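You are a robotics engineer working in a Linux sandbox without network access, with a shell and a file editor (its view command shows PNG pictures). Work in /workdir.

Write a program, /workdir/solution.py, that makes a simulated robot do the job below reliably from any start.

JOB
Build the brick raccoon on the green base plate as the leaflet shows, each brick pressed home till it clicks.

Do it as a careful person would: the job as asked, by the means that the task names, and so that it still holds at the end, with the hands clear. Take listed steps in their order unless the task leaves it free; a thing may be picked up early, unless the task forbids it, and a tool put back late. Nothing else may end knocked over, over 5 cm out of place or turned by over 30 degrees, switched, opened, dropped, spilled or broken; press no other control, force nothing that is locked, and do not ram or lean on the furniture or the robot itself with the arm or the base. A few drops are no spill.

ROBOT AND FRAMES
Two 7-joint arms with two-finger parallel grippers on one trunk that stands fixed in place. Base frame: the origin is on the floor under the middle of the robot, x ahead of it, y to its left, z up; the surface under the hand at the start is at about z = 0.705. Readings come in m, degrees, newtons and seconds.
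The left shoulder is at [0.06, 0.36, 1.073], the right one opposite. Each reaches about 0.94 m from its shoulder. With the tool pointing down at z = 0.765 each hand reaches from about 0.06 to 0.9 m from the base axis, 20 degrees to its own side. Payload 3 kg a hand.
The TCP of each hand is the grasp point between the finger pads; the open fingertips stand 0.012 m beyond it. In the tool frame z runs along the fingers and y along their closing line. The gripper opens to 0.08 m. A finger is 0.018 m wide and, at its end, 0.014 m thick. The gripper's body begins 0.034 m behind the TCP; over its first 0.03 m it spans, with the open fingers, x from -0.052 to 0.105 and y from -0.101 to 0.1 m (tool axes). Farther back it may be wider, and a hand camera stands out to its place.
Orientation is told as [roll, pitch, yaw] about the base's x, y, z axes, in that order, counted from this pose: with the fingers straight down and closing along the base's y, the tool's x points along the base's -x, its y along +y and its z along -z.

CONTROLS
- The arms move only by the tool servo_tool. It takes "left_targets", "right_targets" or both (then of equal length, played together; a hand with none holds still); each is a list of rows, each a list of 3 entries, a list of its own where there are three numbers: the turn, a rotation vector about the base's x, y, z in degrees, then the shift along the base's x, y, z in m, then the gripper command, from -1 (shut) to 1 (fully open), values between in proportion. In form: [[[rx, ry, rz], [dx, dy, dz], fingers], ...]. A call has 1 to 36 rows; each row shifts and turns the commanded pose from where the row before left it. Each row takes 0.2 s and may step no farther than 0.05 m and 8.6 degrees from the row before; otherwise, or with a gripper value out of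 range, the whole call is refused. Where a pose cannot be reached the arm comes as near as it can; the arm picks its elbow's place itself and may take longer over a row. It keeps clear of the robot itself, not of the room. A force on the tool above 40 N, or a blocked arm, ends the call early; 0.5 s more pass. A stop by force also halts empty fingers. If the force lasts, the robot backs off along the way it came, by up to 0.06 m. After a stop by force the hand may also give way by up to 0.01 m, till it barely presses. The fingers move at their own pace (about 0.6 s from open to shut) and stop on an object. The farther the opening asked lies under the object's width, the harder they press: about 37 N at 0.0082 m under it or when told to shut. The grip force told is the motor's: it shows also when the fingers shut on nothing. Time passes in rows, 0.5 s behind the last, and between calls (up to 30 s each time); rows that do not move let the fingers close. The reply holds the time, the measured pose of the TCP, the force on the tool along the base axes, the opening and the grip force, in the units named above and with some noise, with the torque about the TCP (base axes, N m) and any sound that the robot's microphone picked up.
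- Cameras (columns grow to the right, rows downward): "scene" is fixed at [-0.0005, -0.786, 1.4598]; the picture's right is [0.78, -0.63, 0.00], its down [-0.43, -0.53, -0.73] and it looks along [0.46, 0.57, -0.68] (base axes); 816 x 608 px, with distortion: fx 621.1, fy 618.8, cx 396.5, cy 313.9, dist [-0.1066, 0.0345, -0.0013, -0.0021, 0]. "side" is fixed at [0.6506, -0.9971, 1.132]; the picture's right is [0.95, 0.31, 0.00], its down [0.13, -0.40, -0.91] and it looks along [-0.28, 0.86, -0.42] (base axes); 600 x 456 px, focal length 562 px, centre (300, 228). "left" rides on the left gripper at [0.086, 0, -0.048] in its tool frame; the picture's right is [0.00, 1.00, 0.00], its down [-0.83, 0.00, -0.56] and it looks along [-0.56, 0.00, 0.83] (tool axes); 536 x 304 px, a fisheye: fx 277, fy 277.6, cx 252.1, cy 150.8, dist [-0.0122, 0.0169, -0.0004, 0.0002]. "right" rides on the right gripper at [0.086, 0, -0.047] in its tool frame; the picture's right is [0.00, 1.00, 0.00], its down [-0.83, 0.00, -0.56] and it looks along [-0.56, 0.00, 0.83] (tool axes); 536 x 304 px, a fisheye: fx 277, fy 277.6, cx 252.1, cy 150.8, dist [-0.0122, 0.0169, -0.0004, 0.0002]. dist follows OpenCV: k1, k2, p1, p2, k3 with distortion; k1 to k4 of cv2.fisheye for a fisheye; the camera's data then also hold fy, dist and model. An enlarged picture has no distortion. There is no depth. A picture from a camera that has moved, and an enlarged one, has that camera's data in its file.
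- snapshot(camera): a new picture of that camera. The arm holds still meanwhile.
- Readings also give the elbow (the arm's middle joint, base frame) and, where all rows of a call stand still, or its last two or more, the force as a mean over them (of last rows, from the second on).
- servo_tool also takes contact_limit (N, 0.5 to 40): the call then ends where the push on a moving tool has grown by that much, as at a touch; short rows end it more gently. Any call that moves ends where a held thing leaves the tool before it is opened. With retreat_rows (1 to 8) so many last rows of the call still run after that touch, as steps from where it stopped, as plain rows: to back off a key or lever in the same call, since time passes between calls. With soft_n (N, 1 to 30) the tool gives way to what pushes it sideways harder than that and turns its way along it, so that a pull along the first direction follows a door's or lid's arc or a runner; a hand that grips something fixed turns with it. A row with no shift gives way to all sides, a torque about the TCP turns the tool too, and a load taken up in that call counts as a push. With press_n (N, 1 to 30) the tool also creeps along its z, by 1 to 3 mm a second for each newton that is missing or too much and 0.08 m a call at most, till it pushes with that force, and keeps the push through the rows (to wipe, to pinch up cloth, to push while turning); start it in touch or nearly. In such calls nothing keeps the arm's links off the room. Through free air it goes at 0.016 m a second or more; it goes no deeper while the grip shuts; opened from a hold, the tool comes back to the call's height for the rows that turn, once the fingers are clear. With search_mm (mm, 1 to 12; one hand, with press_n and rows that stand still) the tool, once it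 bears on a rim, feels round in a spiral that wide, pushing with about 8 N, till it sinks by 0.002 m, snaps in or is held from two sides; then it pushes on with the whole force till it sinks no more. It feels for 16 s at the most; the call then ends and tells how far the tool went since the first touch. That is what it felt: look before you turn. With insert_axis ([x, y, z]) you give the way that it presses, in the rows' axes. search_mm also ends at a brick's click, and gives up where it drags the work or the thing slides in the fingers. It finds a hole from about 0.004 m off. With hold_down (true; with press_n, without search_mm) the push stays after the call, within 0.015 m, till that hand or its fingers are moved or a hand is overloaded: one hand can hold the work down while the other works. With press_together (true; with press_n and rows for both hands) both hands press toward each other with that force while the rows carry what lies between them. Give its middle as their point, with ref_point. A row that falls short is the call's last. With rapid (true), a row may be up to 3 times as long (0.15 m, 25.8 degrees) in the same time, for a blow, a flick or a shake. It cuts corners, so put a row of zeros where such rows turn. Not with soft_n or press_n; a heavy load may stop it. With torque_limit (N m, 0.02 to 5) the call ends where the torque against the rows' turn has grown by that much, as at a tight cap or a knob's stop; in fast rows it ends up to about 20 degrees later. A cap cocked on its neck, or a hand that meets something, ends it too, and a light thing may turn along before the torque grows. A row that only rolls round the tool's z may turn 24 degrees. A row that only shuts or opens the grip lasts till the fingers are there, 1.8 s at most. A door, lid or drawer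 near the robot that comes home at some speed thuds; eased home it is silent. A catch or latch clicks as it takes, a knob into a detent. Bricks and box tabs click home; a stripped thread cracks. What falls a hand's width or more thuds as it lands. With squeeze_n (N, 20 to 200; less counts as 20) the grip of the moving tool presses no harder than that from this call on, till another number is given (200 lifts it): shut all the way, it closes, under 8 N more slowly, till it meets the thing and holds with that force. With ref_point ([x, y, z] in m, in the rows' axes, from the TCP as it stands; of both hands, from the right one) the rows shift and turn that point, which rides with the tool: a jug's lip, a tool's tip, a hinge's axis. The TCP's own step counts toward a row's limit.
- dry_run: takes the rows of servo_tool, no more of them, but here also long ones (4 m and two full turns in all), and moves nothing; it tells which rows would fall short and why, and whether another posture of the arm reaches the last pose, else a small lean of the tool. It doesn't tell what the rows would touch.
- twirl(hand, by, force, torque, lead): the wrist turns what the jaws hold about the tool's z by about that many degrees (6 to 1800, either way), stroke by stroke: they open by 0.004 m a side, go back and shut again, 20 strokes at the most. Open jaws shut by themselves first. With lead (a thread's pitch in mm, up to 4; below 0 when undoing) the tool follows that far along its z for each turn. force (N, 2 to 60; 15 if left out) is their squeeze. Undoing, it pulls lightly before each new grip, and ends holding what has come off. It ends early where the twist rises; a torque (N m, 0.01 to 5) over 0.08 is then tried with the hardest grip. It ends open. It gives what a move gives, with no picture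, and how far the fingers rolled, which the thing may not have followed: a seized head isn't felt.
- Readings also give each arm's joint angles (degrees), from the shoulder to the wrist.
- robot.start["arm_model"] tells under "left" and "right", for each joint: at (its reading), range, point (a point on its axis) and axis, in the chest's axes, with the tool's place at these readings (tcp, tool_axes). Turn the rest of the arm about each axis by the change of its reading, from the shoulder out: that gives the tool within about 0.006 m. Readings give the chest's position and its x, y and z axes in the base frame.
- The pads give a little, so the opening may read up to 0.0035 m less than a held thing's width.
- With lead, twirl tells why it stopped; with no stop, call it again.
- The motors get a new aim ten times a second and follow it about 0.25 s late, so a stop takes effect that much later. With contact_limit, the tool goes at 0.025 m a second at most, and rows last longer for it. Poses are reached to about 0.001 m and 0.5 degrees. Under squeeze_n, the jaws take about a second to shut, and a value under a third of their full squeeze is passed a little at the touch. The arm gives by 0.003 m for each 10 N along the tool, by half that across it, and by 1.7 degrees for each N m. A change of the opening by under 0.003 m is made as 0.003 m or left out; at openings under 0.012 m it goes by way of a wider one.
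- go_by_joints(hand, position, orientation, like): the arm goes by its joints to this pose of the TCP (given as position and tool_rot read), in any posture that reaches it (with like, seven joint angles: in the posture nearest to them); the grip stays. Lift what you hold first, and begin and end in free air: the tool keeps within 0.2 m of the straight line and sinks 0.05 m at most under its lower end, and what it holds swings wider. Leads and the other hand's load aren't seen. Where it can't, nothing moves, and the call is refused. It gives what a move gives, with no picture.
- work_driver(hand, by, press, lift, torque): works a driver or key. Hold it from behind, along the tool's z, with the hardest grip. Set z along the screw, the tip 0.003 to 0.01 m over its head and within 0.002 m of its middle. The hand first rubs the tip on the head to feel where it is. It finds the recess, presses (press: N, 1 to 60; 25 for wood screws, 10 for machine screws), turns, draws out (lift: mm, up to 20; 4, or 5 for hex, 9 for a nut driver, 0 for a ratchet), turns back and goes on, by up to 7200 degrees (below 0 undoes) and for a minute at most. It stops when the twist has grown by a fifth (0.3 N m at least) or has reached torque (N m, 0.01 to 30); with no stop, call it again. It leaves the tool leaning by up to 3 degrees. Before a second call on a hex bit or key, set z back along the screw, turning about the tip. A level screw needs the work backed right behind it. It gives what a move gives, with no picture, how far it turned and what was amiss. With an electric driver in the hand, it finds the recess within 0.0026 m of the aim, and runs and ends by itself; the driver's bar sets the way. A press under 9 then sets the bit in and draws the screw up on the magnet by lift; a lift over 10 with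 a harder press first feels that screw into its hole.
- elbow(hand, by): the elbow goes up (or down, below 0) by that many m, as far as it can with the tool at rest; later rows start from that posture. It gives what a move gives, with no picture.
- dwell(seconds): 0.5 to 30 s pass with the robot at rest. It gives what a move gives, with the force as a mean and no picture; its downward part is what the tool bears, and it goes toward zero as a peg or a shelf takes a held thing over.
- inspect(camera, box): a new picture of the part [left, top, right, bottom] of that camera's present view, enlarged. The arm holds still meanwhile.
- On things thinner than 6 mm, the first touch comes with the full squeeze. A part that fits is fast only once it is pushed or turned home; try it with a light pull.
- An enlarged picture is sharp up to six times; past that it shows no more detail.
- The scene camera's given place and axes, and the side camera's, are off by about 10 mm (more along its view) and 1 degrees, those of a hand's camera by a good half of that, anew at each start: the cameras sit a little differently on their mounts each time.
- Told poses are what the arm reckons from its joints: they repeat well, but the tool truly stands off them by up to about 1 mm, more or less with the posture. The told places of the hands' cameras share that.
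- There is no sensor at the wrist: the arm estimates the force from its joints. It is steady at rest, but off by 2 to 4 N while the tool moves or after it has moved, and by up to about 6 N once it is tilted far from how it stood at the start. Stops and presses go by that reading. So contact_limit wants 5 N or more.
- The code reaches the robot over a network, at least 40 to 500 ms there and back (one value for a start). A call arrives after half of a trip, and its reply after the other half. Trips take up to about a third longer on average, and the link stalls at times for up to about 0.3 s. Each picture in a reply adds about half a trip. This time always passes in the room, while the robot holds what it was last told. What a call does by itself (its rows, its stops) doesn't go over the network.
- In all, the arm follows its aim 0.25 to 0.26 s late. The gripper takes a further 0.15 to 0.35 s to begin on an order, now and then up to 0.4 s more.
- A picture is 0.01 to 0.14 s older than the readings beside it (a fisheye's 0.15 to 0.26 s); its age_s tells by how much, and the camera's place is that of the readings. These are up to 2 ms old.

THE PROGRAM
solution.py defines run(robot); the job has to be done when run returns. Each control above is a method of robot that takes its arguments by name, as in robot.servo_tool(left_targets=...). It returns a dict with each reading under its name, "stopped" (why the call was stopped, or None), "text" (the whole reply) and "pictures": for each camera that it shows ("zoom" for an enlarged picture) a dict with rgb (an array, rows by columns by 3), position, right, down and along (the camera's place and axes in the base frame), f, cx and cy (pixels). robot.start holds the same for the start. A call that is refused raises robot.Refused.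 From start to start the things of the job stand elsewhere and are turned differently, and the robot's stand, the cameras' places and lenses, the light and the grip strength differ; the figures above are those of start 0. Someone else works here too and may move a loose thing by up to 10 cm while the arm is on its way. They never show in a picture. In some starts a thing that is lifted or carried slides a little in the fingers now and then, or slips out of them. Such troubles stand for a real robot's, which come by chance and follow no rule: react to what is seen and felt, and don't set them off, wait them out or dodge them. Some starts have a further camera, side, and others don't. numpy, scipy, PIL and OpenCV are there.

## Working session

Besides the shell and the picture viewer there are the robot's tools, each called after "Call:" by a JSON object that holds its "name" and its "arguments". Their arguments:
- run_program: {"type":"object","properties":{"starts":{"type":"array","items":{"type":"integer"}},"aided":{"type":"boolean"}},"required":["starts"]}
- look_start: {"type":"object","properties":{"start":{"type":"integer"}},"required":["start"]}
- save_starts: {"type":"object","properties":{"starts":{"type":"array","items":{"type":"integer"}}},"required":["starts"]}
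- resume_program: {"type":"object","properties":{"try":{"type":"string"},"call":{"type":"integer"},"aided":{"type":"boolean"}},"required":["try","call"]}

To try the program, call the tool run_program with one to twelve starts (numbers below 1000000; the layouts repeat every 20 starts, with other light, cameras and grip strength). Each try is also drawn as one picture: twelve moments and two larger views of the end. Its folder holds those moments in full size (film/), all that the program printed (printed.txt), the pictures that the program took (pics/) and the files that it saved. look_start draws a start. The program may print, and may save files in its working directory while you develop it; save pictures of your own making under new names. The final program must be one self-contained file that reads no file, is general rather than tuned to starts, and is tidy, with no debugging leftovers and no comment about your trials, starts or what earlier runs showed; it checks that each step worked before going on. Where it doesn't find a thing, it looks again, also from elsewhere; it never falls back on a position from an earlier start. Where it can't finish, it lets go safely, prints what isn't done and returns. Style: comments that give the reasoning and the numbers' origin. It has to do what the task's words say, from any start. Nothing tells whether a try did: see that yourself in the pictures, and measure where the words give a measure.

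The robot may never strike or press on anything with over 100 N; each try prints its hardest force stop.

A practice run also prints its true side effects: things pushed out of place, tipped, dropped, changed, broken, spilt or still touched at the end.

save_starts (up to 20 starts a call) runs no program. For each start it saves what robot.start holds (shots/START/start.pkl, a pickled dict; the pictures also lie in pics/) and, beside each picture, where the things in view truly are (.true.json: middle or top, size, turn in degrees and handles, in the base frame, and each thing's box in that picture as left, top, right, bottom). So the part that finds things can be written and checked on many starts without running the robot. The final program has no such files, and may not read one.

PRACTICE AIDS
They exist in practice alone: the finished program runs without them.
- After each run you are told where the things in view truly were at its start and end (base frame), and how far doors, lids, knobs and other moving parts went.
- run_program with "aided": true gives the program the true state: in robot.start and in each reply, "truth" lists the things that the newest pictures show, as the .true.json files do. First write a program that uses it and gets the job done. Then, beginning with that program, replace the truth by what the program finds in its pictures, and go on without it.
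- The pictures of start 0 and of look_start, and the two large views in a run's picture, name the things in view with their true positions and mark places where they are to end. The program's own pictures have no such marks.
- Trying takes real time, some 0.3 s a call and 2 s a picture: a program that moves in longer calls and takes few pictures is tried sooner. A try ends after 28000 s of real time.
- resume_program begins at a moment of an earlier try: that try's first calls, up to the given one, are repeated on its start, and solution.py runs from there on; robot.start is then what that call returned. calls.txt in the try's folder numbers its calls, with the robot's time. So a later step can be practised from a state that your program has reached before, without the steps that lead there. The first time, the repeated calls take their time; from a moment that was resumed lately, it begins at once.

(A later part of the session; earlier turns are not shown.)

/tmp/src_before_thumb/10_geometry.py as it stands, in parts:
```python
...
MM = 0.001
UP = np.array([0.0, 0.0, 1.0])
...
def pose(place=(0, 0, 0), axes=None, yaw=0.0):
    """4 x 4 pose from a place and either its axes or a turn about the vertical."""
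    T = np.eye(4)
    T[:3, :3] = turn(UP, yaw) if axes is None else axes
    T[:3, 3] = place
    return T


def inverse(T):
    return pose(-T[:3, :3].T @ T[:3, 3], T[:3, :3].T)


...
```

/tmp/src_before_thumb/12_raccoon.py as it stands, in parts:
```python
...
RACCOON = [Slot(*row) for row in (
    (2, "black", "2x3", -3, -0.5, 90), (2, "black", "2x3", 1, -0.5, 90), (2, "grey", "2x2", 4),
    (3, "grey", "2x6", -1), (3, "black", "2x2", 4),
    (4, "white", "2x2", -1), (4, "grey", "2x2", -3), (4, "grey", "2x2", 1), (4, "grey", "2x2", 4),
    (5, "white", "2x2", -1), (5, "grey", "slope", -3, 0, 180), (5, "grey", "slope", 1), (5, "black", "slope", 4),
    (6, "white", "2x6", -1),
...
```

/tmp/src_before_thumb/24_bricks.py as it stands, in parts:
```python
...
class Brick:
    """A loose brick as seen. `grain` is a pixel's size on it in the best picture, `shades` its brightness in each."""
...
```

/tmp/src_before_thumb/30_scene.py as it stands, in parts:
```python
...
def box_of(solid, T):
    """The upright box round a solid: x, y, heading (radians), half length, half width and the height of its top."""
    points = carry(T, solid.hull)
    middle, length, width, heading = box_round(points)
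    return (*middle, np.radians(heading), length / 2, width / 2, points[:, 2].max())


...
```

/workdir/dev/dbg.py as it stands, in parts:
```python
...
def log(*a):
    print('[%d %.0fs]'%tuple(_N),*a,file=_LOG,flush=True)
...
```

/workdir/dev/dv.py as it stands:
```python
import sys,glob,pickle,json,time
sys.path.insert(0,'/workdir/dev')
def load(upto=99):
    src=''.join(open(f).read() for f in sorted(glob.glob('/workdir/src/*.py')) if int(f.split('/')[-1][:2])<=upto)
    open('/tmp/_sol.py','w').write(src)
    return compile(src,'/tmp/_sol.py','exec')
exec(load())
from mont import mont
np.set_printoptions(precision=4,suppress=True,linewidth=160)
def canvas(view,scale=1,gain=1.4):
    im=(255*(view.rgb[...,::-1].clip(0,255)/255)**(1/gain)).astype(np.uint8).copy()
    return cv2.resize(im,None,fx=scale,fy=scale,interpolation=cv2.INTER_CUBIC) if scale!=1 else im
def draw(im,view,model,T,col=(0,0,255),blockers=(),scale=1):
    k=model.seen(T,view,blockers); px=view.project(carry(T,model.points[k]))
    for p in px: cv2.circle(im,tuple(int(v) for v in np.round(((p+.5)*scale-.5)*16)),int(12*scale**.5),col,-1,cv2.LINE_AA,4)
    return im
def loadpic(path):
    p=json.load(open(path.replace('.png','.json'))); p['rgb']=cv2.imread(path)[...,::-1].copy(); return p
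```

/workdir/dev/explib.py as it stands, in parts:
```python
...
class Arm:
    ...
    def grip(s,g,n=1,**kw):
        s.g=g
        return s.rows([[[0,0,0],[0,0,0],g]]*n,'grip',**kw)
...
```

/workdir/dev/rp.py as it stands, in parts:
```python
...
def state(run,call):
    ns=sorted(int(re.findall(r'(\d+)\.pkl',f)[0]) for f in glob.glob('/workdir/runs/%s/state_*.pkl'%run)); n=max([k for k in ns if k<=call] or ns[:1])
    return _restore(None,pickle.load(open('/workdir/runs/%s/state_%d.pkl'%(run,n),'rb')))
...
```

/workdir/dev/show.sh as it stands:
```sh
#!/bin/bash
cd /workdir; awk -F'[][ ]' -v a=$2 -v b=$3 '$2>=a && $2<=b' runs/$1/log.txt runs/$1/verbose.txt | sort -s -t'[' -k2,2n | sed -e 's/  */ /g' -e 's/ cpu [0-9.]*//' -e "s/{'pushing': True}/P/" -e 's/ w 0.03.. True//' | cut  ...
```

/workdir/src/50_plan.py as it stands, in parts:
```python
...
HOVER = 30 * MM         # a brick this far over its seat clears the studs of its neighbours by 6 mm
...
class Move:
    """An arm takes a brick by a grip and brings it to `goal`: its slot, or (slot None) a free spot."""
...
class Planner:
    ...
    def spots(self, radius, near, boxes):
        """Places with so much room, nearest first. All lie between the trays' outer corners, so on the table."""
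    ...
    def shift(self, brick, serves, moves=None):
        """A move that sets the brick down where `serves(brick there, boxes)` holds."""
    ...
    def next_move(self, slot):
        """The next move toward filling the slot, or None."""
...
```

Call:
{"name": "run_program", "arguments": {"starts": [320,321,322,323,324,325,326,327,328,329]}}

```text
start 320: the program ran to its end; ended at 982 s after 639 calls; force stops 0; side effects: none; picture: runs/050_start320/film.png
truly, at the start (base frame, m): green base plate middle [0.493, -0.032, 0.71], turned -173.0 degrees; black two-by-three brick middle [0.528, -0.317, 0.722], turned -102.0 degrees; black two-by-three brick middle [0.343, -0.54, 0.717], turned -131.0 degrees; grey two-by-two brick middle [0.479, 0.221, 0.722], turned 87.0 degrees; grey two-by-six brick middle [0.344, -0.103, 0.717], turned -93.0 degrees; black two-by-two brick middle [0.401, 0.326, 0.722], turned 68.0 degrees; grey two-by-two brick middle [0.538, 0.461, 0.717], turned 53.0 degrees; white two-by-two brick middle [0.534, -0.559, 0.717], turned 149.0 degrees; grey two-by-two brick middle [0.528, -0.422, 0.722], turned -105.0 degrees; grey two-by-two brick middle [0.414, -0.14, 0.717], turned 142.0 degrees; grey two-by-two sloped brick middle [0.457, 0.409, 0.717], turned -2.0 degrees; white two-by-two brick middle [0.439, 0.476, 0.717], turned -57.0 degrees; grey two-by-two sloped brick middle [0.466, -0.433, 0.722], turned -163.0 degrees; black two-by-two sloped brick middle [0.444, -0.351, 0.722], turned 61.0 degrees; white two-by-six brick middle [0.542, 0.191, 0.722], turned -89.0 degrees; black two-by-two brick middle [0.542, -0.374, 0.722], turned 90.0 degrees
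truly, at the end (base frame, m): green base plate middle [0.501, -0.033, 0.71], turned -175.0 degrees; black two-by-three brick middle [0.485, -0.026, 0.723], turned -85.0 degrees; black two-by-three brick middle [0.548, -0.021, 0.723], turned -85.0 degrees; grey two-by-two brick middle [0.438, -0.039, 0.762], turned -175.0 degrees; grey two-by-six brick middle [0.517, -0.032, 0.742], turned 5.0 degrees; black two-by-two brick middle [0.485, -0.035, 0.819], turned -85.0 degrees; grey two-by-two brick middle [0.517, -0.032, 0.819], turned -175.0 degrees; white two-by-two brick middle [0.517, -0.032, 0.761], turned -85.0 degrees; grey two-by-two brick middle [0.485, -0.034, 0.761], turned 5.0 degrees; grey two-by-two brick middle [0.437, -0.038, 0.723], turned -85.0 degrees; grey two-by-two sloped brick middle [0.485, -0.035, 0.781], turned -175.0 degrees; white two-by-two brick middle [0.517, -0.032, 0.781], turned 95.0 degrees; grey two-by-two sloped brick middle [0.549, -0.029, 0.781], turned 5.0 degrees; black two-by-two sloped brick middle [0.438, -0.038, 0.781], turned -175.0 degrees; white two-by-six brick middle [0.517, -0.032, 0.8], turned 5.0 degrees; black two-by-two brick middle [0.549, -0.029, 0.819], turned -85.0 degrees
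The raccoon is built; all its bricks have clicked.

start 321: the program ran to its end; ended at 1000 s after 584 calls; force stops 0; side effects: none; picture: runs/050_start321/film.png
truly, at the start (base frame, m): green base plate middle [0.648, 0.028, 0.71], turned -74.0 degrees; black two-by-three brick middle [0.64, -0.253, 0.722], turned -91.0 degrees; black two-by-three brick middle [0.5, -0.054, 0.717], turned 29.0 degrees; grey two-by-two brick middle [0.579, 0.271, 0.722], turned 87.0 degrees; grey two-by-six brick middle [0.487, -0.248, 0.722], turned -90.0 degrees; black two-by-two brick middle [0.632, 0.474, 0.717], turned -161.0 degrees; grey two-by-two brick middle [0.655, 0.396, 0.722], turned 97.0 degrees; white two-by-two brick middle [0.649, -0.406, 0.722], turned -102.0 degrees; grey two-by-two brick middle [0.431, -0.167, 0.717], turned -85.0 degrees; grey two-by-two brick middle [0.585, -0.167, 0.722], turned 164.0 degrees; grey two-by-two sloped brick middle [0.566, 0.41, 0.722], turned -148.0 degrees; white two-by-two brick middle [0.577, 0.21, 0.722], turned 89.0 degrees; grey two-by-two sloped brick middle [0.625, -0.102, 0.717], turned -10.0 degrees; black two-by-two sloped brick middle [0.573, -0.309, 0.722], turned 94.0 degrees; white two-by-six brick middle [0.642, 0.241, 0.722], turned -89.0 degrees; black two-by-two brick middle [0.464, -0.516, 0.717], turned -119.0 degrees
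truly, at the end (base frame, m): green base plate middle [0.662, 0.027, 0.71], turned -73.0 degrees; black two-by-three brick middle [0.665, 0.045, 0.723], turned -163.0 degrees; black two-by-three brick middle [0.684, -0.017, 0.723], turned 17.0 degrees; grey two-by-two brick middle [0.657, 0.042, 0.761], turned 107.0 degrees; grey two-by-six brick middle [0.667, 0.012, 0.838], turned -73.0 degrees; black two-by-two brick middle [0.643, 0.088, 0.742], turned -162.0 degrees; grey two-by-two brick middle [0.643, 0.088, 0.762], turned 108.0 degrees; white two-by-two brick middle [0.667, 0.012, 0.781], turned -73.0 degrees; grey two-by-two brick middle [0.676, -0.019, 0.761], turned 17.0 degrees; grey two-by-two brick middle [0.667, 0.012, 0.819], turned -163.0 degrees; grey two-by-two sloped brick middle [0.676, -0.019, 0.781], turned -73.0 degrees; white two-by-two brick middle [0.667, 0.012, 0.761], turned -73.0 degrees; grey two-by-two sloped brick middle [0.657, 0.042, 0.781], turned 107.0 degrees; black two-by-two sloped brick middle [0.677, -0.019, 0.858], turned 107.0 degrees; white two-by-six brick middle [0.667, 0.012, 0.8], turned -73.0 degrees; black two-by-two brick middle [0.676, -0.019, 0.819], turned -73.0 degrees
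The raccoon is built; all its bricks have clicked.

start 322: the program ran to its end; ended at 924 s after 544 calls; force stops 0; side effects: none; picture: runs/050_start322/film.png
truly, at the start (base frame, m): green base plate middle [0.581, -0.023, 0.71], turned -100.0 degrees; black two-by-three brick middle [0.582, -0.302, 0.722], turned -177.0 degrees; black two-by-three brick middle [0.475, -0.088, 0.717], turned 176.0 degrees; grey two-by-two brick middle [0.529, 0.271, 0.722], turned 87.0 degrees; grey two-by-six brick middle [0.461, -0.214, 0.722], turned 89.0 degrees; black two-by-two brick middle [0.433, 0.484, 0.717], turned 154.0 degrees; grey two-by-two brick middle [0.413, 0.069, 0.717], turned 54.0 degrees; white two-by-two brick middle [0.455, -0.314, 0.722], turned 27.0 degrees; grey two-by-two brick middle [0.605, -0.192, 0.722], turned 39.0 degrees; grey two-by-two brick middle [0.388, -0.037, 0.717], turned 89.0 degrees; grey two-by-two sloped brick middle [0.579, 0.409, 0.722], turned -22.0 degrees; white two-by-two brick middle [0.527, 0.21, 0.722], turned 89.0 degrees; grey two-by-two sloped brick middle [0.476, -0.478, 0.717], turned -108.0 degrees; black two-by-two sloped brick middle [0.523, -0.309, 0.722], turned 94.0 degrees; white two-by-six brick middle [0.592, 0.241, 0.722], turned -89.0 degrees; black two-by-two brick middle [0.576, -0.42, 0.722], turned 0.0 degrees
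truly, at the end (base frame, m): green base plate middle [0.589, -0.019, 0.71], turned -100.0 degrees; black two-by-three brick middle [0.578, -0.034, 0.723], turned 170.0 degrees; black two-by-three brick middle [0.59, 0.029, 0.723], turned -10.0 degrees; grey two-by-two brick middle [0.592, -0.004, 0.819], turned -10.0 degrees; grey two-by-six brick middle [0.592, -0.004, 0.742], turned 80.0 degrees; black two-by-two brick middle [0.598, 0.028, 0.819], turned -10.0 degrees; grey two-by-two brick middle [0.578, -0.082, 0.761], turned 80.0 degrees; white two-by-two brick middle [0.592, -0.004, 0.781], turned -10.0 degrees; grey two-by-two brick middle [0.598, 0.028, 0.762], turned 80.0 degrees; grey two-by-two brick middle [0.586, -0.035, 0.762], turned 170.0 degrees; grey two-by-two sloped brick middle [0.587, -0.035, 0.781], turned -100.0 degrees; white two-by-two brick middle [0.592, -0.004, 0.762], turned -10.0 degrees; grey two-by-two sloped brick middle [0.598, 0.028, 0.781], turned 80.0 degrees; black two-by-two sloped brick middle [0.598, 0.028, 0.858], turned -100.0 degrees; white two-by-six brick middle [0.592, -0.004, 0.8], turned -100.0 degrees; black two-by-two brick middle [0.587, -0.035, 0.819], turned -10.0 degrees
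The raccoon is built; all its bricks have clicked.

start 323: the program ran to its end; ended at 1016 s after 573 calls; force stops 0; side effects: none; picture: runs/050_start323/film.png
truly, at the start (base frame, m): green base plate middle [0.691, -0.015, 0.71], turned -140.0 degrees; black two-by-three brick middle [0.66, -0.249, 0.722], turned 86.0 degrees; black two-by-three brick middle [0.536, -0.382, 0.722], turned 31.0 degrees; grey two-by-two brick middle [0.629, 0.271, 0.722], turned 87.0 degrees; grey two-by-six brick middle [0.541, -0.216, 0.722], turned 88.0 degrees; black two-by-two brick middle [0.713, 0.402, 0.722], turned -49.0 degrees; grey two-by-two brick middle [0.559, 0.405, 0.722], turned 12.0 degrees; white two-by-two brick middle [0.603, -0.4, 0.722], turned 83.0 degrees; grey two-by-two brick middle [0.593, -0.196, 0.722], turned -34.0 degrees; grey two-by-two brick middle [0.557, -0.001, 0.717], turned 51.0 degrees; grey two-by-two sloped brick middle [0.654, 0.504, 0.717], turned -163.0 degrees; white two-by-two brick middle [0.527, 0.064, 0.717], turned 20.0 degrees; grey two-by-two sloped brick middle [0.656, -0.189, 0.722], turned -50.0 degrees; black two-by-two sloped brick middle [0.602, -0.312, 0.722], turned 93.0 degrees; white two-by-six brick middle [0.692, 0.241, 0.722], turned -89.0 degrees; black two-by-two brick middle [0.664, -0.388, 0.722], turned -110.0 degrees
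truly, at the end (base frame, m): green base plate middle [0.698, -0.013, 0.71], turned -140.0 degrees; black two-by-three brick middle [0.729, 0.023, 0.723], turned 130.0 degrees; black two-by-three brick middle [0.68, -0.017, 0.723], turned 130.0 degrees; grey two-by-two brick middle [0.735, 0.017, 0.762], turned 40.0 degrees; grey two-by-six brick middle [0.71, -0.003, 0.742], turned 40.0 degrees; black two-by-two brick middle [0.686, -0.024, 0.819], turned -140.0 degrees; grey two-by-two brick middle [0.648, -0.054, 0.761], turned -50.0 degrees; white two-by-two brick middle [0.71, -0.003, 0.781], turned 40.0 degrees; grey two-by-two brick middle [0.685, -0.024, 0.762], turned -50.0 degrees; grey two-by-two brick middle [0.648, -0.054, 0.723], turned 40.0 degrees; grey two-by-two sloped brick middle [0.735, 0.017, 0.781], turned 40.0 degrees; white two-by-two brick middle [0.71, -0.003, 0.762], turned -140.0 degrees; grey two-by-two sloped brick middle [0.686, -0.024, 0.781], turned -140.0 degrees; black two-by-two sloped brick middle [0.686, -0.024, 0.858], turned 40.0 degrees; white two-by-six brick middle [0.71, -0.004, 0.8], turned -140.0 degrees; black two-by-two brick middle [0.648, -0.054, 0.742], turned -140.0 degrees
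The raccoon is built; all its bricks have clicked.

start 324: the program ran to its end; ended at 983 s after 495 calls; force stops 0; side effects: none; picture: runs/050_start324/film.png
truly, at the start (base frame, m): green base plate middle [0.664, -0.032, 0.71], turned -90.0 degrees; black two-by-three brick middle [0.69, -0.253, 0.722], turned -91.0 degrees; black two-by-three brick middle [0.562, -0.356, 0.722], turned -55.0 degrees; grey two-by-two brick middle [0.643, 0.257, 0.722], turned 87.0 degrees; grey two-by-six brick middle [0.561, -0.213, 0.722], turned 89.0 degrees; black two-by-two brick middle [0.498, 0.471, 0.717], turned -79.0 degrees; grey two-by-two brick middle [0.713, 0.488, 0.717], turned 9.0 degrees; white two-by-two brick middle [0.489, -0.452, 0.717], turned 32.0 degrees; grey two-by-two brick middle [0.685, -0.178, 0.722], turned 106.0 degrees; grey two-by-two brick middle [0.714, -0.399, 0.722], turned 54.0 degrees; grey two-by-two sloped brick middle [0.482, 0.229, 0.717], turned 24.0 degrees; white two-by-two brick middle [0.552, -0.065, 0.717], turned 67.0 degrees; grey two-by-two sloped brick middle [0.639, -0.51, 0.717], turned -28.0 degrees; black two-by-two sloped brick middle [0.621, -0.32, 0.722], turned -99.0 degrees; white two-by-six brick middle [0.706, 0.227, 0.722], turned -89.0 degrees; black two-by-two brick middle [0.692, -0.324, 0.722], turned 90.0 degrees
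truly, at the end (base frame, m): green base plate middle [0.675, -0.03, 0.71], turned -91.0 degrees; black two-by-three brick middle [0.667, -0.046, 0.723], turned -1.0 degrees; black two-by-three brick middle [0.668, 0.018, 0.723], turned 179.0 degrees; grey two-by-two brick middle [0.676, 0.018, 0.762], turned -1.0 degrees; grey two-by-six brick middle [0.675, -0.014, 0.742], turned 89.0 degrees; black two-by-two brick middle [0.676, 0.018, 0.819], turned 179.0 degrees; grey two-by-two brick middle [0.674, -0.094, 0.761], turned -91.0 degrees; white two-by-two brick middle [0.675, -0.014, 0.781], turned -1.0 degrees; grey two-by-two brick middle [0.674, -0.094, 0.723], turned 89.0 degrees; grey two-by-two brick middle [0.675, -0.046, 0.761], turned 89.0 degrees; grey two-by-two sloped brick middle [0.676, 0.018, 0.781], turned 89.0 degrees; white two-by-two brick middle [0.675, -0.014, 0.762], turned -1.0 degrees; grey two-by-two sloped brick middle [0.675, -0.046, 0.781], turned -91.0 degrees; black two-by-two sloped brick middle [0.674, -0.094, 0.781], turned -91.0 degrees; white two-by-six brick middle [0.675, -0.014, 0.8], turned -91.0 degrees; black two-by-two brick middle [0.675, -0.046, 0.819], turned 89.0 degrees
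The raccoon is built; all its bricks have clicked.

start 325: the program ran to its end; ended at 1024 s after 616 calls; force stops 1, the hardest at 40 N; side effects: none; picture: runs/050_start325/film.png
truly, at the start (base frame, m): green base plate middle [0.543, -0.052, 0.71], turned -156.0 degrees; black two-by-three brick middle [0.54, -0.303, 0.722], turned -91.0 degrees; black two-by-three brick middle [0.414, -0.369, 0.722], turned 91.0 degrees; grey two-by-two brick middle [0.479, 0.221, 0.722], turned 87.0 degrees; grey two-by-six brick middle [0.375, -0.011, 0.717], turned 120.0 degrees; black two-by-two brick middle [0.454, 0.472, 0.717], turned -123.0 degrees; grey two-by-two brick middle [0.393, 0.443, 0.717], turned -52.0 degrees; white two-by-two brick middle [0.433, -0.553, 0.717], turned 10.0 degrees; grey two-by-two brick middle [0.472, -0.231, 0.722], turned -87.0 degrees; grey two-by-two brick middle [0.397, -0.141, 0.717], turned 149.0 degrees; grey two-by-two sloped brick middle [0.47, 0.343, 0.722], turned 135.0 degrees; white two-by-two brick middle [0.558, 0.273, 0.722], turned -103.0 degrees; grey two-by-two sloped brick middle [0.536, -0.461, 0.722], turned 48.0 degrees; black two-by-two sloped brick middle [0.473, -0.359, 0.722], turned 94.0 degrees; white two-by-six brick middle [0.541, 0.191, 0.722], turned -89.0 degrees; black two-by-two brick middle [0.502, -0.167, 0.717], turned 50.0 degrees
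truly, at the end (base frame, m): green base plate middle [0.552, -0.055, 0.71], turned -158.0 degrees; black two-by-three brick middle [0.594, -0.029, 0.723], turned -68.0 degrees; black two-by-three brick middle [0.535, -0.053, 0.723], turned 112.0 degrees; grey two-by-two brick middle [0.493, -0.078, 0.761], turned 22.0 degrees; grey two-by-six brick middle [0.567, -0.049, 0.742], turned 22.0 degrees; black two-by-two brick middle [0.597, -0.037, 0.819], turned 22.0 degrees; grey two-by-two brick middle [0.568, -0.049, 0.819], turned 112.0 degrees; white two-by-two brick middle [0.567, -0.049, 0.761], turned 22.0 degrees; grey two-by-two brick middle [0.597, -0.037, 0.761], turned -158.0 degrees; grey two-by-two brick middle [0.493, -0.078, 0.723], turned 22.0 degrees; grey two-by-two sloped brick middle [0.597, -0.037, 0.781], turned 22.0 degrees; white two-by-two brick middle [0.567, -0.049, 0.781], turned 22.0 degrees; grey two-by-two sloped brick middle [0.538, -0.061, 0.781], turned -158.0 degrees; black two-by-two sloped brick middle [0.538, -0.061, 0.858], turned 22.0 degrees; white two-by-six brick middle [0.567, -0.049, 0.8], turned 22.0 degrees; black two-by-two brick middle [0.538, -0.061, 0.819], turned 22.0 degrees
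The raccoon is built; all its bricks have clicked.

start 326: the program ran to its end; ended at 851 s after 518 calls; force stops 0; side effects: none; picture: runs/050_start326/film.png
truly, at the start (base frame, m): green base plate middle [0.512, 0.011, 0.71], turned -95.0 degrees; black two-by-three brick middle [0.54, -0.253, 0.722], turned -91.0 degrees; black two-by-three brick middle [0.414, -0.319, 0.722], turned 91.0 degrees; grey two-by-two brick middle [0.479, 0.271, 0.722], turned 87.0 degrees; grey two-by-six brick middle [0.411, -0.214, 0.722], turned 89.0 degrees; black two-by-two brick middle [0.547, 0.333, 0.722], turned -91.0 degrees; grey two-by-two brick middle [0.554, 0.508, 0.717], turned -92.0 degrees; white two-by-two brick middle [0.396, -0.106, 0.717], turned -4.0 degrees; grey two-by-two brick middle [0.547, -0.111, 0.717], turned -117.0 degrees; grey two-by-two brick middle [0.401, -0.018, 0.717], turned -20.0 degrees; grey two-by-two sloped brick middle [0.396, 0.518, 0.717], turned -77.0 degrees; white two-by-two brick middle [0.394, 0.04, 0.717], turned 109.0 degrees; grey two-by-two sloped brick middle [0.57, -0.39, 0.722], turned 23.0 degrees; black two-by-two sloped brick middle [0.513, -0.317, 0.722], turned 6.0 degrees; white two-by-six brick middle [0.542, 0.241, 0.722], turned -89.0 degrees; black two-by-two brick middle [0.476, -0.395, 0.722], turned -100.0 degrees
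truly, at the end (base frame, m): green base plate middle [0.522, 0.012, 0.71], turned -96.0 degrees; black two-by-three brick middle [0.524, -0.037, 0.723], turned -7.0 degrees; black two-by-three brick middle [0.532, 0.027, 0.723], turned 174.0 degrees; grey two-by-two brick middle [0.517, -0.036, 0.762], turned 84.0 degrees; grey two-by-six brick middle [0.52, -0.004, 0.742], turned 84.0 degrees; black two-by-two brick middle [0.529, 0.075, 0.742], turned -96.0 degrees; grey two-by-two brick middle [0.524, 0.028, 0.762], turned 174.0 degrees; white two-by-two brick middle [0.52, -0.004, 0.761], turned -6.0 degrees; grey two-by-two brick middle [0.529, 0.075, 0.762], turned -96.0 degrees; grey two-by-two brick middle [0.529, 0.075, 0.723], turned 84.0 degrees; grey two-by-two sloped brick middle [0.517, -0.036, 0.781], turned -96.0 degrees; white two-by-two brick middle [0.52, -0.004, 0.781], turned -96.0 degrees; grey two-by-two sloped brick middle [0.524, 0.028, 0.781], turned 84.0 degrees; black two-by-two sloped brick middle [0.529, 0.075, 0.781], turned 84.0 degrees; white two-by-six brick middle [0.52, -0.004, 0.8], turned -96.0 degrees; black two-by-two brick middle [0.517, -0.036, 0.819], turned -96.0 degrees
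The raccoon is built; all its bricks have clicked.

start 327: the program ran to its end; ended at 279 s after 115 calls; force stops 0; side effects: none; picture: runs/050_start327/film.png
truly, at the start (base frame, m): green base plate middle [0.656, 0.107, 0.71], turned -10.0 degrees; black two-by-three brick middle [0.628, -0.2, 0.722], turned 140.0 degrees; black two-by-three brick middle [0.481, -0.215, 0.722], turned 102.0 degrees; grey two-by-two brick middle [0.579, 0.371, 0.722], turned 87.0 degrees; grey two-by-six brick middle [0.538, -0.077, 0.722], turned 178.0 degrees; black two-by-two brick middle [0.649, 0.633, 0.717], turned 177.0 degrees; grey two-by-two brick middle [0.488, 0.599, 0.717], turned -152.0 degrees; white two-by-two brick middle [0.665, -0.298, 0.722], turned 176.0 degrees; grey two-by-two brick middle [0.436, 0.061, 0.717], turned 147.0 degrees; grey two-by-two brick middle [0.648, 0.006, 0.717], turned 21.0 degrees; grey two-by-two sloped brick middle [0.496, 0.519, 0.722], turned -176.0 degrees; white two-by-two brick middle [0.431, 0.434, 0.717], turned 79.0 degrees; grey two-by-two sloped brick middle [0.432, -0.284, 0.717], turned 113.0 degrees; black two-by-two sloped brick middle [0.557, -0.242, 0.722], turned -77.0 degrees; white two-by-six brick middle [0.642, 0.341, 0.722], turned -89.0 degrees; black two-by-two brick middle [0.499, 0.119, 0.717], turned -122.0 degrees
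truly, at the end (base frame, m): green base plate middle [0.659, 0.105, 0.71], turned -11.0 degrees; black two-by-three brick middle [0.645, 0.116, 0.723], turned 79.0 degrees; black two-by-three brick middle [0.708, 0.104, 0.723], turned -101.0 degrees; grey two-by-two brick middle [0.579, 0.371, 0.722], turned 87.0 degrees; grey two-by-six brick middle [0.538, -0.077, 0.722], turned 178.0 degrees; black two-by-two brick middle [0.649, 0.633, 0.717], turned 177.0 degrees; grey two-by-two brick middle [0.488, 0.599, 0.717], turned -152.0 degrees; white two-by-two brick middle [0.665, -0.298, 0.722], turned 176.0 degrees; grey two-by-two brick middle [0.436, 0.061, 0.717], turned 147.0 degrees; grey two-by-two brick middle [0.596, 0.117, 0.723], turned -11.0 degrees; grey two-by-two sloped brick middle [0.496, 0.519, 0.722], turned -176.0 degrees; white two-by-two brick middle [0.431, 0.434, 0.717], turned 79.0 degrees; grey two-by-two sloped brick middle [0.432, -0.284, 0.717], turned 113.0 degrees; black two-by-two sloped brick middle [0.557, -0.242, 0.722], turned -77.0 degrees; white two-by-six brick middle [0.642, 0.341, 0.722], turned -89.0 degrees; black two-by-two brick middle [0.499, 0.119, 0.717], turned -122.0 degrees
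Not finished: no free spot to put a brick down on.
Not built: step 3: grey 2x6 at stud -1.
Not built: step 3: black 2x2 at stud +4.
Not built: step 4: white 2x2 at stud -1.
Not built: step 4: grey 2x2 at stud -3.
Not built: step 4: grey 2x2 at stud +1.
Not built: step 4: grey 2x2 at stud +4.
Not built: step 5: white 2x2 at stud -1.
Not built: step 5: grey slope at stud -3.
Not built: step 5: grey slope at stud +1.
Not built: step 5: black slope at stud +4.
Not built: step 6: white 2x6 at stud -1.
Not built: step 7: grey 2x2 at stud -1.
Not built: step 7: black 2x2 at stud -3.
Not built: step 7: black 2x2 at stud +1.
Not built: step 8: grey 2x6 at stud -1.
Not built: step 9: black slope at stud -3.
Not built: step 9: black slope at stud +1.

start 328: the program ran to its end; ended at 829 s after 505 calls; force stops 0; side effects: none; picture: runs/050_start328/film.png
truly, at the start (base frame, m): green base plate middle [0.511, 0.062, 0.71], turned -76.0 degrees; black two-by-three brick middle [0.54, -0.203, 0.722], turned -91.0 degrees; black two-by-three brick middle [0.403, -0.137, 0.722], turned 178.0 degrees; grey two-by-two brick middle [0.479, 0.321, 0.722], turned 87.0 degrees; grey two-by-six brick middle [0.383, 0.0, 0.717], turned 60.0 degrees; black two-by-two brick middle [0.336, 0.267, 0.717], turned -151.0 degrees; grey two-by-two brick middle [0.474, 0.565, 0.717], turned 56.0 degrees; white two-by-two brick middle [0.426, -0.352, 0.722], turned -23.0 degrees; grey two-by-two brick middle [0.547, -0.064, 0.717], turned 64.0 degrees; grey two-by-two brick middle [0.399, -0.475, 0.717], turned -121.0 degrees; grey two-by-two sloped brick middle [0.478, 0.249, 0.722], turned -157.0 degrees; white two-by-two brick middle [0.358, 0.1, 0.717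], turned 121.0 degrees; grey two-by-two sloped brick middle [0.335, -0.193, 0.717], turned -86.0 degrees; black two-by-two sloped brick middle [0.473, -0.259, 0.722], turned 94.0 degrees; white two-by-six brick middle [0.542, 0.291, 0.722], turned -89.0 degrees; black two-by-two brick middle [0.542, -0.274, 0.722], turned 90.0 degrees
truly, at the end (base frame, m): green base plate middle [0.514, 0.062, 0.71], turned -76.0 degrees; black two-by-three brick middle [0.511, 0.044, 0.723], turned -166.0 degrees; black two-by-three brick middle [0.495, 0.106, 0.723], turned -166.0 degrees; grey two-by-two brick middle [0.503, 0.108, 0.762], turned 14.0 degrees; grey two-by-six brick middle [0.511, 0.077, 0.742], turned 104.0 degrees; black two-by-two brick middle [0.518, 0.046, 0.819], turned 104.0 degrees; grey two-by-two brick middle [0.53, 0.0, 0.762], turned -76.0 degrees; white two-by-two brick middle [0.511, 0.077, 0.781], turned -76.0 degrees; grey two-by-two brick middle [0.511, 0.077, 0.819], turned 14.0 degrees; grey two-by-two brick middle [0.53, 0.0, 0.723], turned -76.0 degrees; grey two-by-two sloped brick middle [0.503, 0.108, 0.781], turned 104.0 degrees; white two-by-two brick middle [0.511, 0.077, 0.762], turned 104.0 degrees; grey two-by-two sloped brick middle [0.518, 0.046, 0.781], turned -76.0 degrees; black two-by-two sloped brick middle [0.519, 0.046, 0.858], turned 104.0 degrees; white two-by-six brick middle [0.511, 0.077, 0.8], turned -76.0 degrees; black two-by-two brick middle [0.53, 0.0, 0.742], turned -166.0 degrees
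The raccoon is built; all its bricks have clicked.

start 329: the program ran to its end; ended at 956 s after 589 calls; force stops 1, the hardest at 40 N; side effects: none; picture: runs/050_start329/film.png
truly, at the start (base frame, m): green base plate middle [0.679, 0.081, 0.71], turned -11.0 degrees; black two-by-three brick middle [0.74, -0.203, 0.722], turned -91.0 degrees; black two-by-three brick middle [0.688, -0.346, 0.722], turned -65.0 degrees; grey two-by-two brick middle [0.679, 0.321, 0.722], turned 87.0 degrees; grey two-by-six brick middle [0.719, -0.127, 0.722], turned 0.0 degrees; black two-by-two brick middle [0.677, 0.448, 0.722], turned -148.0 degrees; grey two-by-two brick middle [0.728, 0.541, 0.717], turned -76.0 degrees; white two-by-two brick middle [0.752, -0.348, 0.722], turned 123.0 degrees; grey two-by-two brick middle [0.604, -0.043, 0.717], turned 1.0 degrees; grey two-by-two brick middle [0.715, -0.043, 0.717], turned 46.0 degrees; grey two-by-two sloped brick middle [0.614, 0.451, 0.722], turned 90.0 degrees; white two-by-two brick middle [0.553, 0.041, 0.717], turned 106.0 degrees; grey two-by-two sloped brick middle [0.538, -0.296, 0.717], turned 90.0 degrees; black two-by-two sloped brick middle [0.693, -0.269, 0.722], turned 158.0 degrees; white two-by-six brick middle [0.743, 0.304, 0.722], turned 79.0 degrees; black two-by-two brick middle [0.547, -0.016, 0.717], turned -90.0 degrees
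truly, at the end (base frame, m): green base plate middle [0.749, 0.092, 0.71], turned -11.0 degrees; black two-by-three brick middle [0.797, 0.09, 0.723], turned -101.0 degrees; black two-by-three brick middle [0.735, 0.103, 0.723], turned 78.0 degrees; grey two-by-two brick middle [0.733, 0.095, 0.761], turned 169.0 degrees; grey two-by-six brick middle [0.765, 0.089, 0.838], turned -12.0 degrees; black two-by-two brick middle [0.796, 0.083, 0.819], turned -102.0 degrees; grey two-by-two brick middle [0.686, 0.105, 0.761], turned -102.0 degrees; white two-by-two brick middle [0.764, 0.089, 0.781], turned 78.0 degrees; grey two-by-two brick middle [0.796, 0.083, 0.761], turned -11.0 degrees; grey two-by-two brick middle [0.765, 0.089, 0.819], turned 168.0 degrees; grey two-by-two sloped brick middle [0.796, 0.083, 0.781], turned -11.0 degrees; white two-by-two brick middle [0.764, 0.089, 0.761], turned -12.0 degrees; grey two-by-two sloped brick middle [0.733, 0.095, 0.781], turned 169.0 degrees; black two-by-two sloped brick middle [0.733, 0.095, 0.858], turned -12.0 degrees; white two-by-six brick middle [0.764, 0.089, 0.8], turned 168.0 degrees; black two-by-two brick middle [0.686, 0.105, 0.742], turned -12.0 degrees
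The raccoon is built; all its bricks have clicked.
```

```bash
cd /workdir && dev/show.sh 050_start327 96 120 260; for s in 325 329; do grep -B1 -A2 "stopped" runs/050_start$s/log.txt | grep -v "changed by as much" | grep -A2 -B1 "stopped" | cut -c1-330; done
```

```text
[96 239s] left 2 {} tool [595.8 117.2 736.9] aim-tool [ 0.04 -0.2 -0.13] [ 0.02 0.13 -0.04] F [ 0.3 -1.3 0. ] w 0.031 True J 2
[97 240s] left 2 {} tool [595.6 117. 736.9] aim-tool [ 0.17 -0.07 -0.13] [ 0.04 -0.14 -0.04] F [ 1.8 -1.6 -0.3] w 0.031 True J 2
[98 242s] left 3 P tool [596.2 116.7 734.1] aim-tool [-0.85 0.43 -2.9 ] [ 0.06 -0.21 -0.07] F [-2. 0.3 9.2] w 0.031 True J 2
[99 243s] left 2 P tool [596.7 116.4 732.7] aim-tool [-1.17 0.65 -3.7 ] [ 0.08 -0.12 -0.07] F [-0.4 -0.5 8.9] w 0.031 True J 2
[100 244s] left 2 P tool [596.7 116.4 731.3] aim-tool [-1.41 0.76 -4.5 ] [ 0.09 -0.02 -0.07] F [-1.2 -1. 11. ] w 0.031 True J 3
[101 246s] PRESS True taken 2x2 at (-0.4 -0.1) 2.9|9 1.5|9 0.1|11 0.1|3 drift (-1.1 -0.3)
[101 246s] left 2 P tool [596.9 116.4 731.3] aim-tool [-0.2 0. 0. ] [-0.02 -0.1 -0. ] F [ 0.6 -0.6 2.7] w 0.031 True J 3
[102 248s] left 2 {} tool [597.2 115.7 730.8] aim-tool [-0.32 0.46 0.33] [-0.02 -0.13 0. ] F [ 1.2 -0.6 0.3] w 0.039 True J 3
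[103 249s] left 3 {} tool [597.5 115.7 761.3] aim-tool [-0.41 0.3 -0.11] [-0. -0.02 -0. ] F [ 0.5 -1.4 -1.9] w 0.039 True J 3
[104 249s] track {} ('q 0.87', '(0.6605 0.1049 0.7053 y169.7)', 'tilt', [0.01, 0.01], 'last 0.90')
[104 249s] finish True joined 3 built 3 
[104 249s] == FILL step 3: grey 2x6 at stud -1
[104 249s] PLAN step 3: grey 2x6 at stud -1 -> ('left', 'grey', '2x6', '(0.5183 0.4043 0.7104 y89.5)', 'grip', [0.0, 0.0, 19.5], 'open 41', 'cost 0.0', 'slot')
[105 254s] left 15 {} tool [518.1 404.6 819.2] aim-tool [ 0.16 -0.18 0.43] [ 0. 0. -0.13] F [ 0.8 -2.2 -1.6] w 0.042 True J 3
[106 254s] notice [('grey', '2x2', 0.88, 0.78), ('grey', '2x6', 0.88, 0.81), ('black', 'slope', 0.82, 0.31)] patches 0 missing []
[106 254s] PLAN step 3: grey 2x6 at stud -1 -> ('left', 'grey', '2x6', '(0.5191 0.4039 0.7100 y89.5)', 'grip', [0.0, 0.0, 19.5], 'open 41', 'cost 0.0', 'slot')
[107 259s] left 5 {} tool [518.6 403.7 754.3] aim-tool [0.32 0.12 0.69] [ 0. 0. -0.14] F [ 0. -0.9 -0.3] w 0.042 True J 3
[108 261s] left 2 {'contact_limit': 9} tool [518.7 403.5 729.3] aim-tool [0.26 0.25 0.1 ] [-0. -0.06 0.12] F [ 0.6 -1.7 -1. ] w 0.042 True J 3
[109 264s] pick True w 0.031
[109 264s] left 2 {} tool [518.8 403.4 729.6] aim-tool [ 0.1 0.23 -0.13] [0. 0.02 0.08] F [ 0.2 -1.5 -0.6] w 0.031 True J 3
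[110 268s] left 14 {} tool [675.8 101.9 779.8] aim-tool [0.29 0.08 0.46] [-0.02 -0.13 0.12] F [ 0.6 -0.6 -0.9] J 3
[111 268s] held q 0.91 [-0.03 0.84 6.34] mm rot [ 0.01 -0.61 0.06]
[111 268s] track {} ('q 0.87', '(0.6604 0.1050 0.7054 y169.7)', 'tilt', [0.1, 0.07], 'last 0.90')
[112 271s] servo left 3 {'contact_limit': 6} pos [0.6759, 0.1023, 0.7607] F [1.4, -2.4, -0.6] w 0.0308 stopped in row 1 (left hand): the force on the tool changed by as much as was asked; the commanded pose now lies on the row's line, as far along as the tool 
[112 271s] left 3 {'contact_limit': 6} tool [675.9 102.3 760.7] aim-tool [0. 0. 0.] [0. 0. 0.] F [ 1.4 -2.4 -0.6] w 0.0308 False J 3
[113 272s] left 2 {} tool [676. 102.3 760.8] aim-tool [-0.07 0. -0.06] [0. 0. 0.] F [ 1.3 -2.4 0. ] J 3
[114 274s] left 3 {} tool [676.1 102.2 791.3] aim-tool [-0.11 0.06 -0.37] [0. 0. 0.] F [-0.3 -1.5 -0.6] J 3
[115 279s] left 18 {} tool [ 419.7 500.7 1050. ] aim-tool [ 0.2 -0.45 0. ] [ 0. -0.13 -0.13] F [ 1.2 -1. -1.4] J 3
[538 907s]   track {} ('q 0.73', '(0.5492 -0.0519 0.7055 y-157.7)', 'tilt', [-0.03, 0.14], 'last 0.79') cpu 0.5
[553 926s]   servo left 2 {} pos [0.5497, -0.0523, 0.8627] F [1.5, -1.0, 0.6] w 0.0 heard: click | stops so far: 1, the hardest at 40 N | stopped in row 2 (left hand): the force on the tool passed its limit at 40 N (the readings are from after the stop); the commanded pose is now the measured one
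[554 927s]   PRESS True taken None at (0.1 -0.4) 0.2|-1 -0.6|2 -0.6|6 -0.6|10 -0.7|14 -0.7|18 -0.7|22 -0.7|26 -0.7|28 -0.7|30 -0.7|32 -0.7|34 -0.4|33 -0.2|1 -0.4|3 drift (-0.2 -0.5)
[555 928s]   THUMB step 8: grey 2x6 at stud -1 True
[246 415s]   track {} ('q 0.84', '(0.7457 0.0932 0.7052 y168.8)', 'tilt', [0.04, 0.28], 'last 0.00') cpu 0.3
[255 424s]   servo left 3 {} pos [0.6831, 0.1059, 0.7693] F [1.3, 0.1, 1.4] w 0.0307 stops so far: 1, the hardest at 40 N | stopped in row 1 (left hand): the force on the tool passed its limit at 40 N (the readings are from after the stop); the commanded pose is now the measured one
[255 424s]   PRESS True taken 2x2 at (-0.5 0.2) 3.3|8 3.3|10 0.9|9 0.5|8 0.4|1 drift (-0.4 0.2)
[258 426s]   track {} ('q 0.85', '(0.7466 0.0929 0.7054 y168.6)', 'tilt', [0.02, 0.04], 'last 0.87') cpu 0.3
```

```bash
cd /workdir && cat > dev/s8.sh <<'EOF'
for r in runs/$1_start*; do echo "== $r"; awk '/FILL step 8/{f=1} /FILL step 9/{f=0} f' $r/log.txt | grep "PRESS\|pop" | sed -e 's/^\[[0-9]* [0-9]*s\] *//' -e 's/PRESS //' -e 's/ drift.*//' -e 's/at ([^)]*)//' | awk '{n=NF; s=$1" "$3; for(i=(n>12?n-8:4);i<=n;i++) s=s" "$i; print "   " s}' | head -8; done 2>&1 | cut -c1-120
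EOF
bash dev/s8.sh 050; grep -c "pop" runs/050*/log.txt | grep -v :0
```

```text
== runs/050_start320
   False 2x6 3.3|11 3.3|15 3.2|19 3.1|23 2.6|26 2.4|28 -2.2|23 -1.9|2 -1.8|1
   False None -0.2|30 -0.2|32 -0.2|33 -0.0|33 -0.3|33 -0.1|33 -0.5|31 -0.4|0 -0.4|-0
   True None -0.1|18 -0.5|21 -0.5|25 -0.8|28 -0.8|30 -0.8|34 -0.6|34 -1.0|34 -0.8|2
== runs/050_start321
   False 2x6 2.9|23 2.9|26 2.8|28 2.8|29 2.7|31 2.7|33 2.6|34 2.5|5 2.5|0
   False None 1.2|30 1.1|31 1.1|33 1.4|31 0.9|30 0.9|31 1.3|32 1.4|3 1.6|1
   True None 0.7|21 0.2|23 0.2|25 0.2|30 0.2|32 0.2|34 0.5|33 0.1|33 0.2|2
== runs/050_start322
   servo 3 0.8522] F [-2.6, 1.4, 6.6] w 0.0307 heard: pop
   False 2x6 3.7|7 3.7|6 3.7|-0
   True 2x6 4.8|7 4.7|10 4.6|16 4.5|19 4.4|23 4.1|26 4.0|30 1.3|26 1.3|0
   True None -1.6|10 -1.6|13 -1.7|16 -1.7|20 -1.7|25 -1.7|29 -1.7|31 -1.7|32 -1.7|1
== runs/050_start323
   False 2x6 3.3|24 3.3|27 3.1|30 0.6|29 0.5|29 0.5|32 0.5|33 0.5|1 0.5|0
   True None -0.2|21 -0.2|24 -0.2|27 -0.2|29 -0.2|31 -0.2|33 -0.2|34 -0.4|34 -0.3|2
== runs/050_start324
   True 2x6 3.3|19 3.2|22 3.1|25 3.0|28 2.9|30 2.8|31 0.4|32 0.3|33 0.2|0
== runs/050_start325
   False 2x6 2.8|23 2.7|26 2.5|30 0.2|28 0.1|28 0.1|32 0.0|34 0.2|0 0.2|-1
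   True None -0.7|22 -0.7|26 -0.7|28 -0.7|30 -0.7|32 -0.7|34 -0.4|33 -0.2|1 -0.4|3
== runs/050_start326
   True 2x6 3.1|12 3.1|15 3.0|21 2.9|25 2.9|29 2.8|30 2.7|32 -0.1|30 -0.1|4
== runs/050_start327
== runs/050_start328
   True 2x6 3.5|8 3.4|14 3.2|18 3.1|22 3.0|26 2.6|29 2.5|32 0.0|28 0.0|-1
== runs/050_start329
   True 2x6 2.8|21 2.7|23 2.6|27 2.5|26 2.3|27 2.1|30 2.1|31 -0.2|30 -0.2|1
runs/050_start322/log.txt:1
```

```bash
cd /workdir && dev/show.sh 050_start329 246 258 200; echo; dev/show.sh 050_start325 550 554 200; cat dev/rp.py
```

```text
[246 415s] held q 0.85 [-0.1 -0.17 -0.05] mm rot [-0. 0. 0.]
[246 415s] track {} ('q 0.84', '(0.7457 0.0932 0.7052 y168.8)', 'tilt', [0.04, 0.28], 'last 0.00')
[247 416s] left 2 {} tool [682.2 105.8 774.7] aim-tool [ 0.3 -0.02 -0.2 ] [-0.19 0.04 -0.12] F [ 0.9 -0.1 0.2] J 8
[248 417s] left 2 {} tool [682.3 105.8 774.7] aim-tool [ 0.24 -0.02 -0.2 ] [-0.19 0.04 -0.12] F [ 1. -0.1 0.2] J 8
[249 418s] left 2 {} tool [683.4 106. 774.5] aim-tool [-0.48 -0.15 -0.07] [ 0.07 -0.01 0.08] F [ 1.2 -0.9 -0.8] J 8
[250 419s] left 2 {} tool [682.7 106.2 774.2] aim-tool [-0.02 -0.28 0.13] [ 0. -0. 0.08] F [ 0.8 0.5 -0.1] J 8
[251 420s] left 3 P tool [683.2 105.9 772.2] aim-tool [-0.9 0.01 -3.3 ] [0.12 0.08 0.12] F [-0.5 0.9 8.3] J 8
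[252 421s] left 2 P tool [683.2 105.9 772.2] aim-tool [-0.96 0.04 -5.5 ] [0.14 0.18 0.12] F [-0.4 1.1 10.4] J 8
[253 422s] left 2 P tool [683.3 105.8 769.8] aim-tool [-1.67 0.39 -5.3 ] [0.18 0.37 0.12] F [3.6 0.1 9.2] J 8
[254 423s] left 2 P tool [683.5 105.7 769.4] aim-tool [-1.82 0.47 -7.1 ] [0.04 0.19 0.12] F [ 4.9 -0.9 8.2] J 9
[255 424s] servo left 3 {} pos [0.6831, 0.1059, 0.7693] F [1.3, 0.1, 1.4] w 0.0307 stops so far: 1, the hardest at 40 N | stopped in row 1 (left hand): the force on the tool passed its limit at 40 N (
[255 424s] PRESS True taken 2x2 at (-0.5 0.2) 3.3|8 3.3|10 0.9|9 0.5|8 0.4|1 drift (-0.4 0.2)
[255 424s] left 3 P tool [683.1 105.9 769.3] aim-tool [0. 0. 0.] [0. 0. 0.] F [1.3 0.1 1.4] w 0.0307 False J 9
[256 425s] left 2 {} tool [683.1 105.9 769.3] aim-tool [0. 0. 0.] [0. 0. 0.] F [1.6 1. 0.1] J 9
[257 426s] left 3 {} tool [683.6 105.6 799.5] aim-tool [-0.32 0.2 -0.13] [0. 0. 0.] F [ 2.2 -0.6 -1.6] J 9
[258 426s] track {} ('q 0.85', '(0.7466 0.0929 0.7054 y168.6)', 'tilt', [0.02, 0.04], 'last 0.87')
[258 426s] finish True joined 9 built 9 
[258 426s] == FILL step 5: white 2x2 at stud -1
[258 426s] PLAN step 5: white 2x2 at stud -1 -> ('right', 'white', '2x2', '(0.7523 -0.3483 0.7104 y32.6)', 'grip', [0.0, 0.0, 19.5], 'open 41', 'cost 2.1', 'SHIFT (0.6266 -0.1321 0.7103 y32.6)')

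[550 923s] left 2 P tool [549.3 -52.4 862.2] aim-tool [ -2.7 2.67 -18.26] [ 0.48 0.41 -0.13] F [-1.8 1.4 31.6] w 0.0 True J 17
[551 924s] left 2 P tool [549.3 -52.4 862.2] aim-tool [ -2.92 2.86 -19.46] [ 0.48 0.41 -0.13] F [-2.5 1.9 33.6] w 0.0 True J 17
[552 925s] left 2 P tool [549.1 -52. 862.5] aim-tool [ -2.88 2.84 -19.77] [ 0.44 0.51 -0.13] F [-0.7 -1. 33. ] w 0.0 True J 17
[553 926s] servo left 2 {} pos [0.5497, -0.0523, 0.8627] F [1.5, -1.0, 0.6] w 0.0 heard: click | stops so far: 1, the hardest at 40 N | stopped in row 2 (left hand): the force on the tool passed its l
[553 926s] left 2 P tool [549.7 -52.3 862.7] aim-tool [0. 0. 0.] [0. 0. 0.] F [ 1.5 -1. 0.6] w 0.0 False J 18
[554 927s] PRESS True taken None at (0.1 -0.4) 0.2|-1 -0.6|2 -0.6|6 -0.6|10 -0.7|14 -0.7|18 -0.7|22 -0.7|26 -0.7|28 -0.7|30 -0.7|32 -0.7|34 -0.4|33 -0.2|1 -0.4|3 drift (-0.2 -0.5)
[554 927s] left 2 P tool [549.6 -52.3 862.5] aim-tool [0.1 0. 0.2] [0.05 0.13 0.1 ] F [ 1. -0.6 2.9] w 0.0 True J 18
# replay helpers: state(run,call) -> builder ; pic(run,call,arm) -> view taken by that call
from dv import *
import os,re
_cwd=os.getcwd(); os.makedirs('/tmp/rp',exist_ok=True); os.chdir('/tmp/rp')
_d=open('/workdir/dev/dbg.py').read(); exec(_d[_d.index('def _restore'):_d.index('def _before')]); exec(_d[_d.index('def _p(T)'):_d.index('def _extra')]); exec(_d[_d.index('def _rel'):_d.index("_wrap(Builder,'calibrate'")])
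os.chdir(_cwd)
def state(run,call):
    ns=sorted(int(re.findall(r'(\d+)\.pkl',f)[0]) for f in glob.glob('/workdir/runs/%s/state_*.pkl'%run)); n=max([k for k in ns if k<=call] or ns[:1])
    return _restore(None,pickle.load(open('/workdir/runs/%s/state_%d.pkl'%(run,n),'rb')))
def picfile(run,call):
    calls=[int(l.split()[0]) for l in open('/workdir/runs/%s/calls.txt'%run) if 'inspect' in l]
    fs=sorted(glob.glob('/workdir/runs/%s/pics/*zoom.png'%run),key=lambda f:int(f.split('/')[-1].split('_')[0]))
    return fs[calls.index(call)-len(calls)]
def pic(run,call,arm,width=0.041):
    v=View(loadpic(picfile(run,call)),arm.correction); T=v.told@inverse(mount(run,arm))
    e=Rotation.from_matrix(T[:3,:3]@FINGERS_DOWN).as_euler('xyz',degrees=True)
    arm.reply=dict(arm.reply); arm.reply[arm.side+'_position']=T[:3,3]; arm.reply[arm.side+'_tool_rot']=e; arm.reply[arm.side+'_grip_width']=width
    return v

def mount(run,arm):
    if hasattr(arm,'mount'): return arm.mount
    d=pickle.load(open('/workdir/shots/%s/start.pkl'%run.split('start')[1],'rb')); r,p,y=d[arm.side+'_tool_rot']
    arm.mount=inverse(tool_pose(d[arm.side+'_position'],y,p,r))@camera_pose(d['pictures'][arm.side]); return arm.mount
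rel=_rel; P=_p
def arm_at(b,run,c):
    L=[l for l in open('/workdir/runs/%s/verbose.txt'%run) if int(l[1:].split()[0])<c]
    return b.arms[L[-1].split()[2]=='right']
```

```bash
cd /workdir && cat > dev/t_aside.py <<'EOF'
from rp import *
import time
b=state('050_start327',104); sc=b.scene; pl=b.planner
slot=RACCOON[3]; m=pl.next_move(slot); print(m.arm.side,P(m.brick.pose))
brick=m.brick; sc.loose.remove(brick)
held=pose(np.array([-0.03,0.84,6.34])*MM)@inverse(m.grip.pose)
tool=pose(HOVER*UP)@m.goal@m.grip.pose
over=Brick(brick.shape,tool@held,1,0,0)
hm=Move(m.arm,over,m.grip._replace(pose=inverse(held)),m.opening,0)
boxes=sc.boxes()
for r in (63,55,45,35,28): print(r,len(pl.spots(r*MM,brick.middle,boxes)))
t=time.time(); d=pl.shift(over,pl.stays_handy,[hm]); print(d and (P(d.goal),d.cost),time.time()-t)
import PIL.Image,PIL.ImageDraw
im=PIL.Image.new('RGB',(1200,520),'white'); dr=PIL.ImageDraw.Draw(im)
def px(x,y): return (700-y*1000*1.0,520-(x-0.38)*1000*1.0)
for bx,c in [(x,'black') for x in boxes]+[(x,'red') for x in sc.clutter]+[(box_of(*brick.part),'blue')]+([(box_of(brick.solid,d.goal),'green')] if d else []):
    x,y,h,a,w,_=bx; R=np.array([[np.cos(h),-np.sin(h)],[np.sin(h),np.cos(h)]])
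    dr.polygon([px(*(np.array([x,y])+R@np.array([sa*a,sw*w]))) for sa,sw in((1,1),(1,-1),(-1,-1),(-1,1))],outline=c)
im.save('/workdir/view/a.png')
EOF
cd dev && python t_aside.py
```

```text
left (0.5183 0.4043 0.7104 y89.5)
63 0
55 10
45 46
35 176
28 287
None 0.017678022384643555
```

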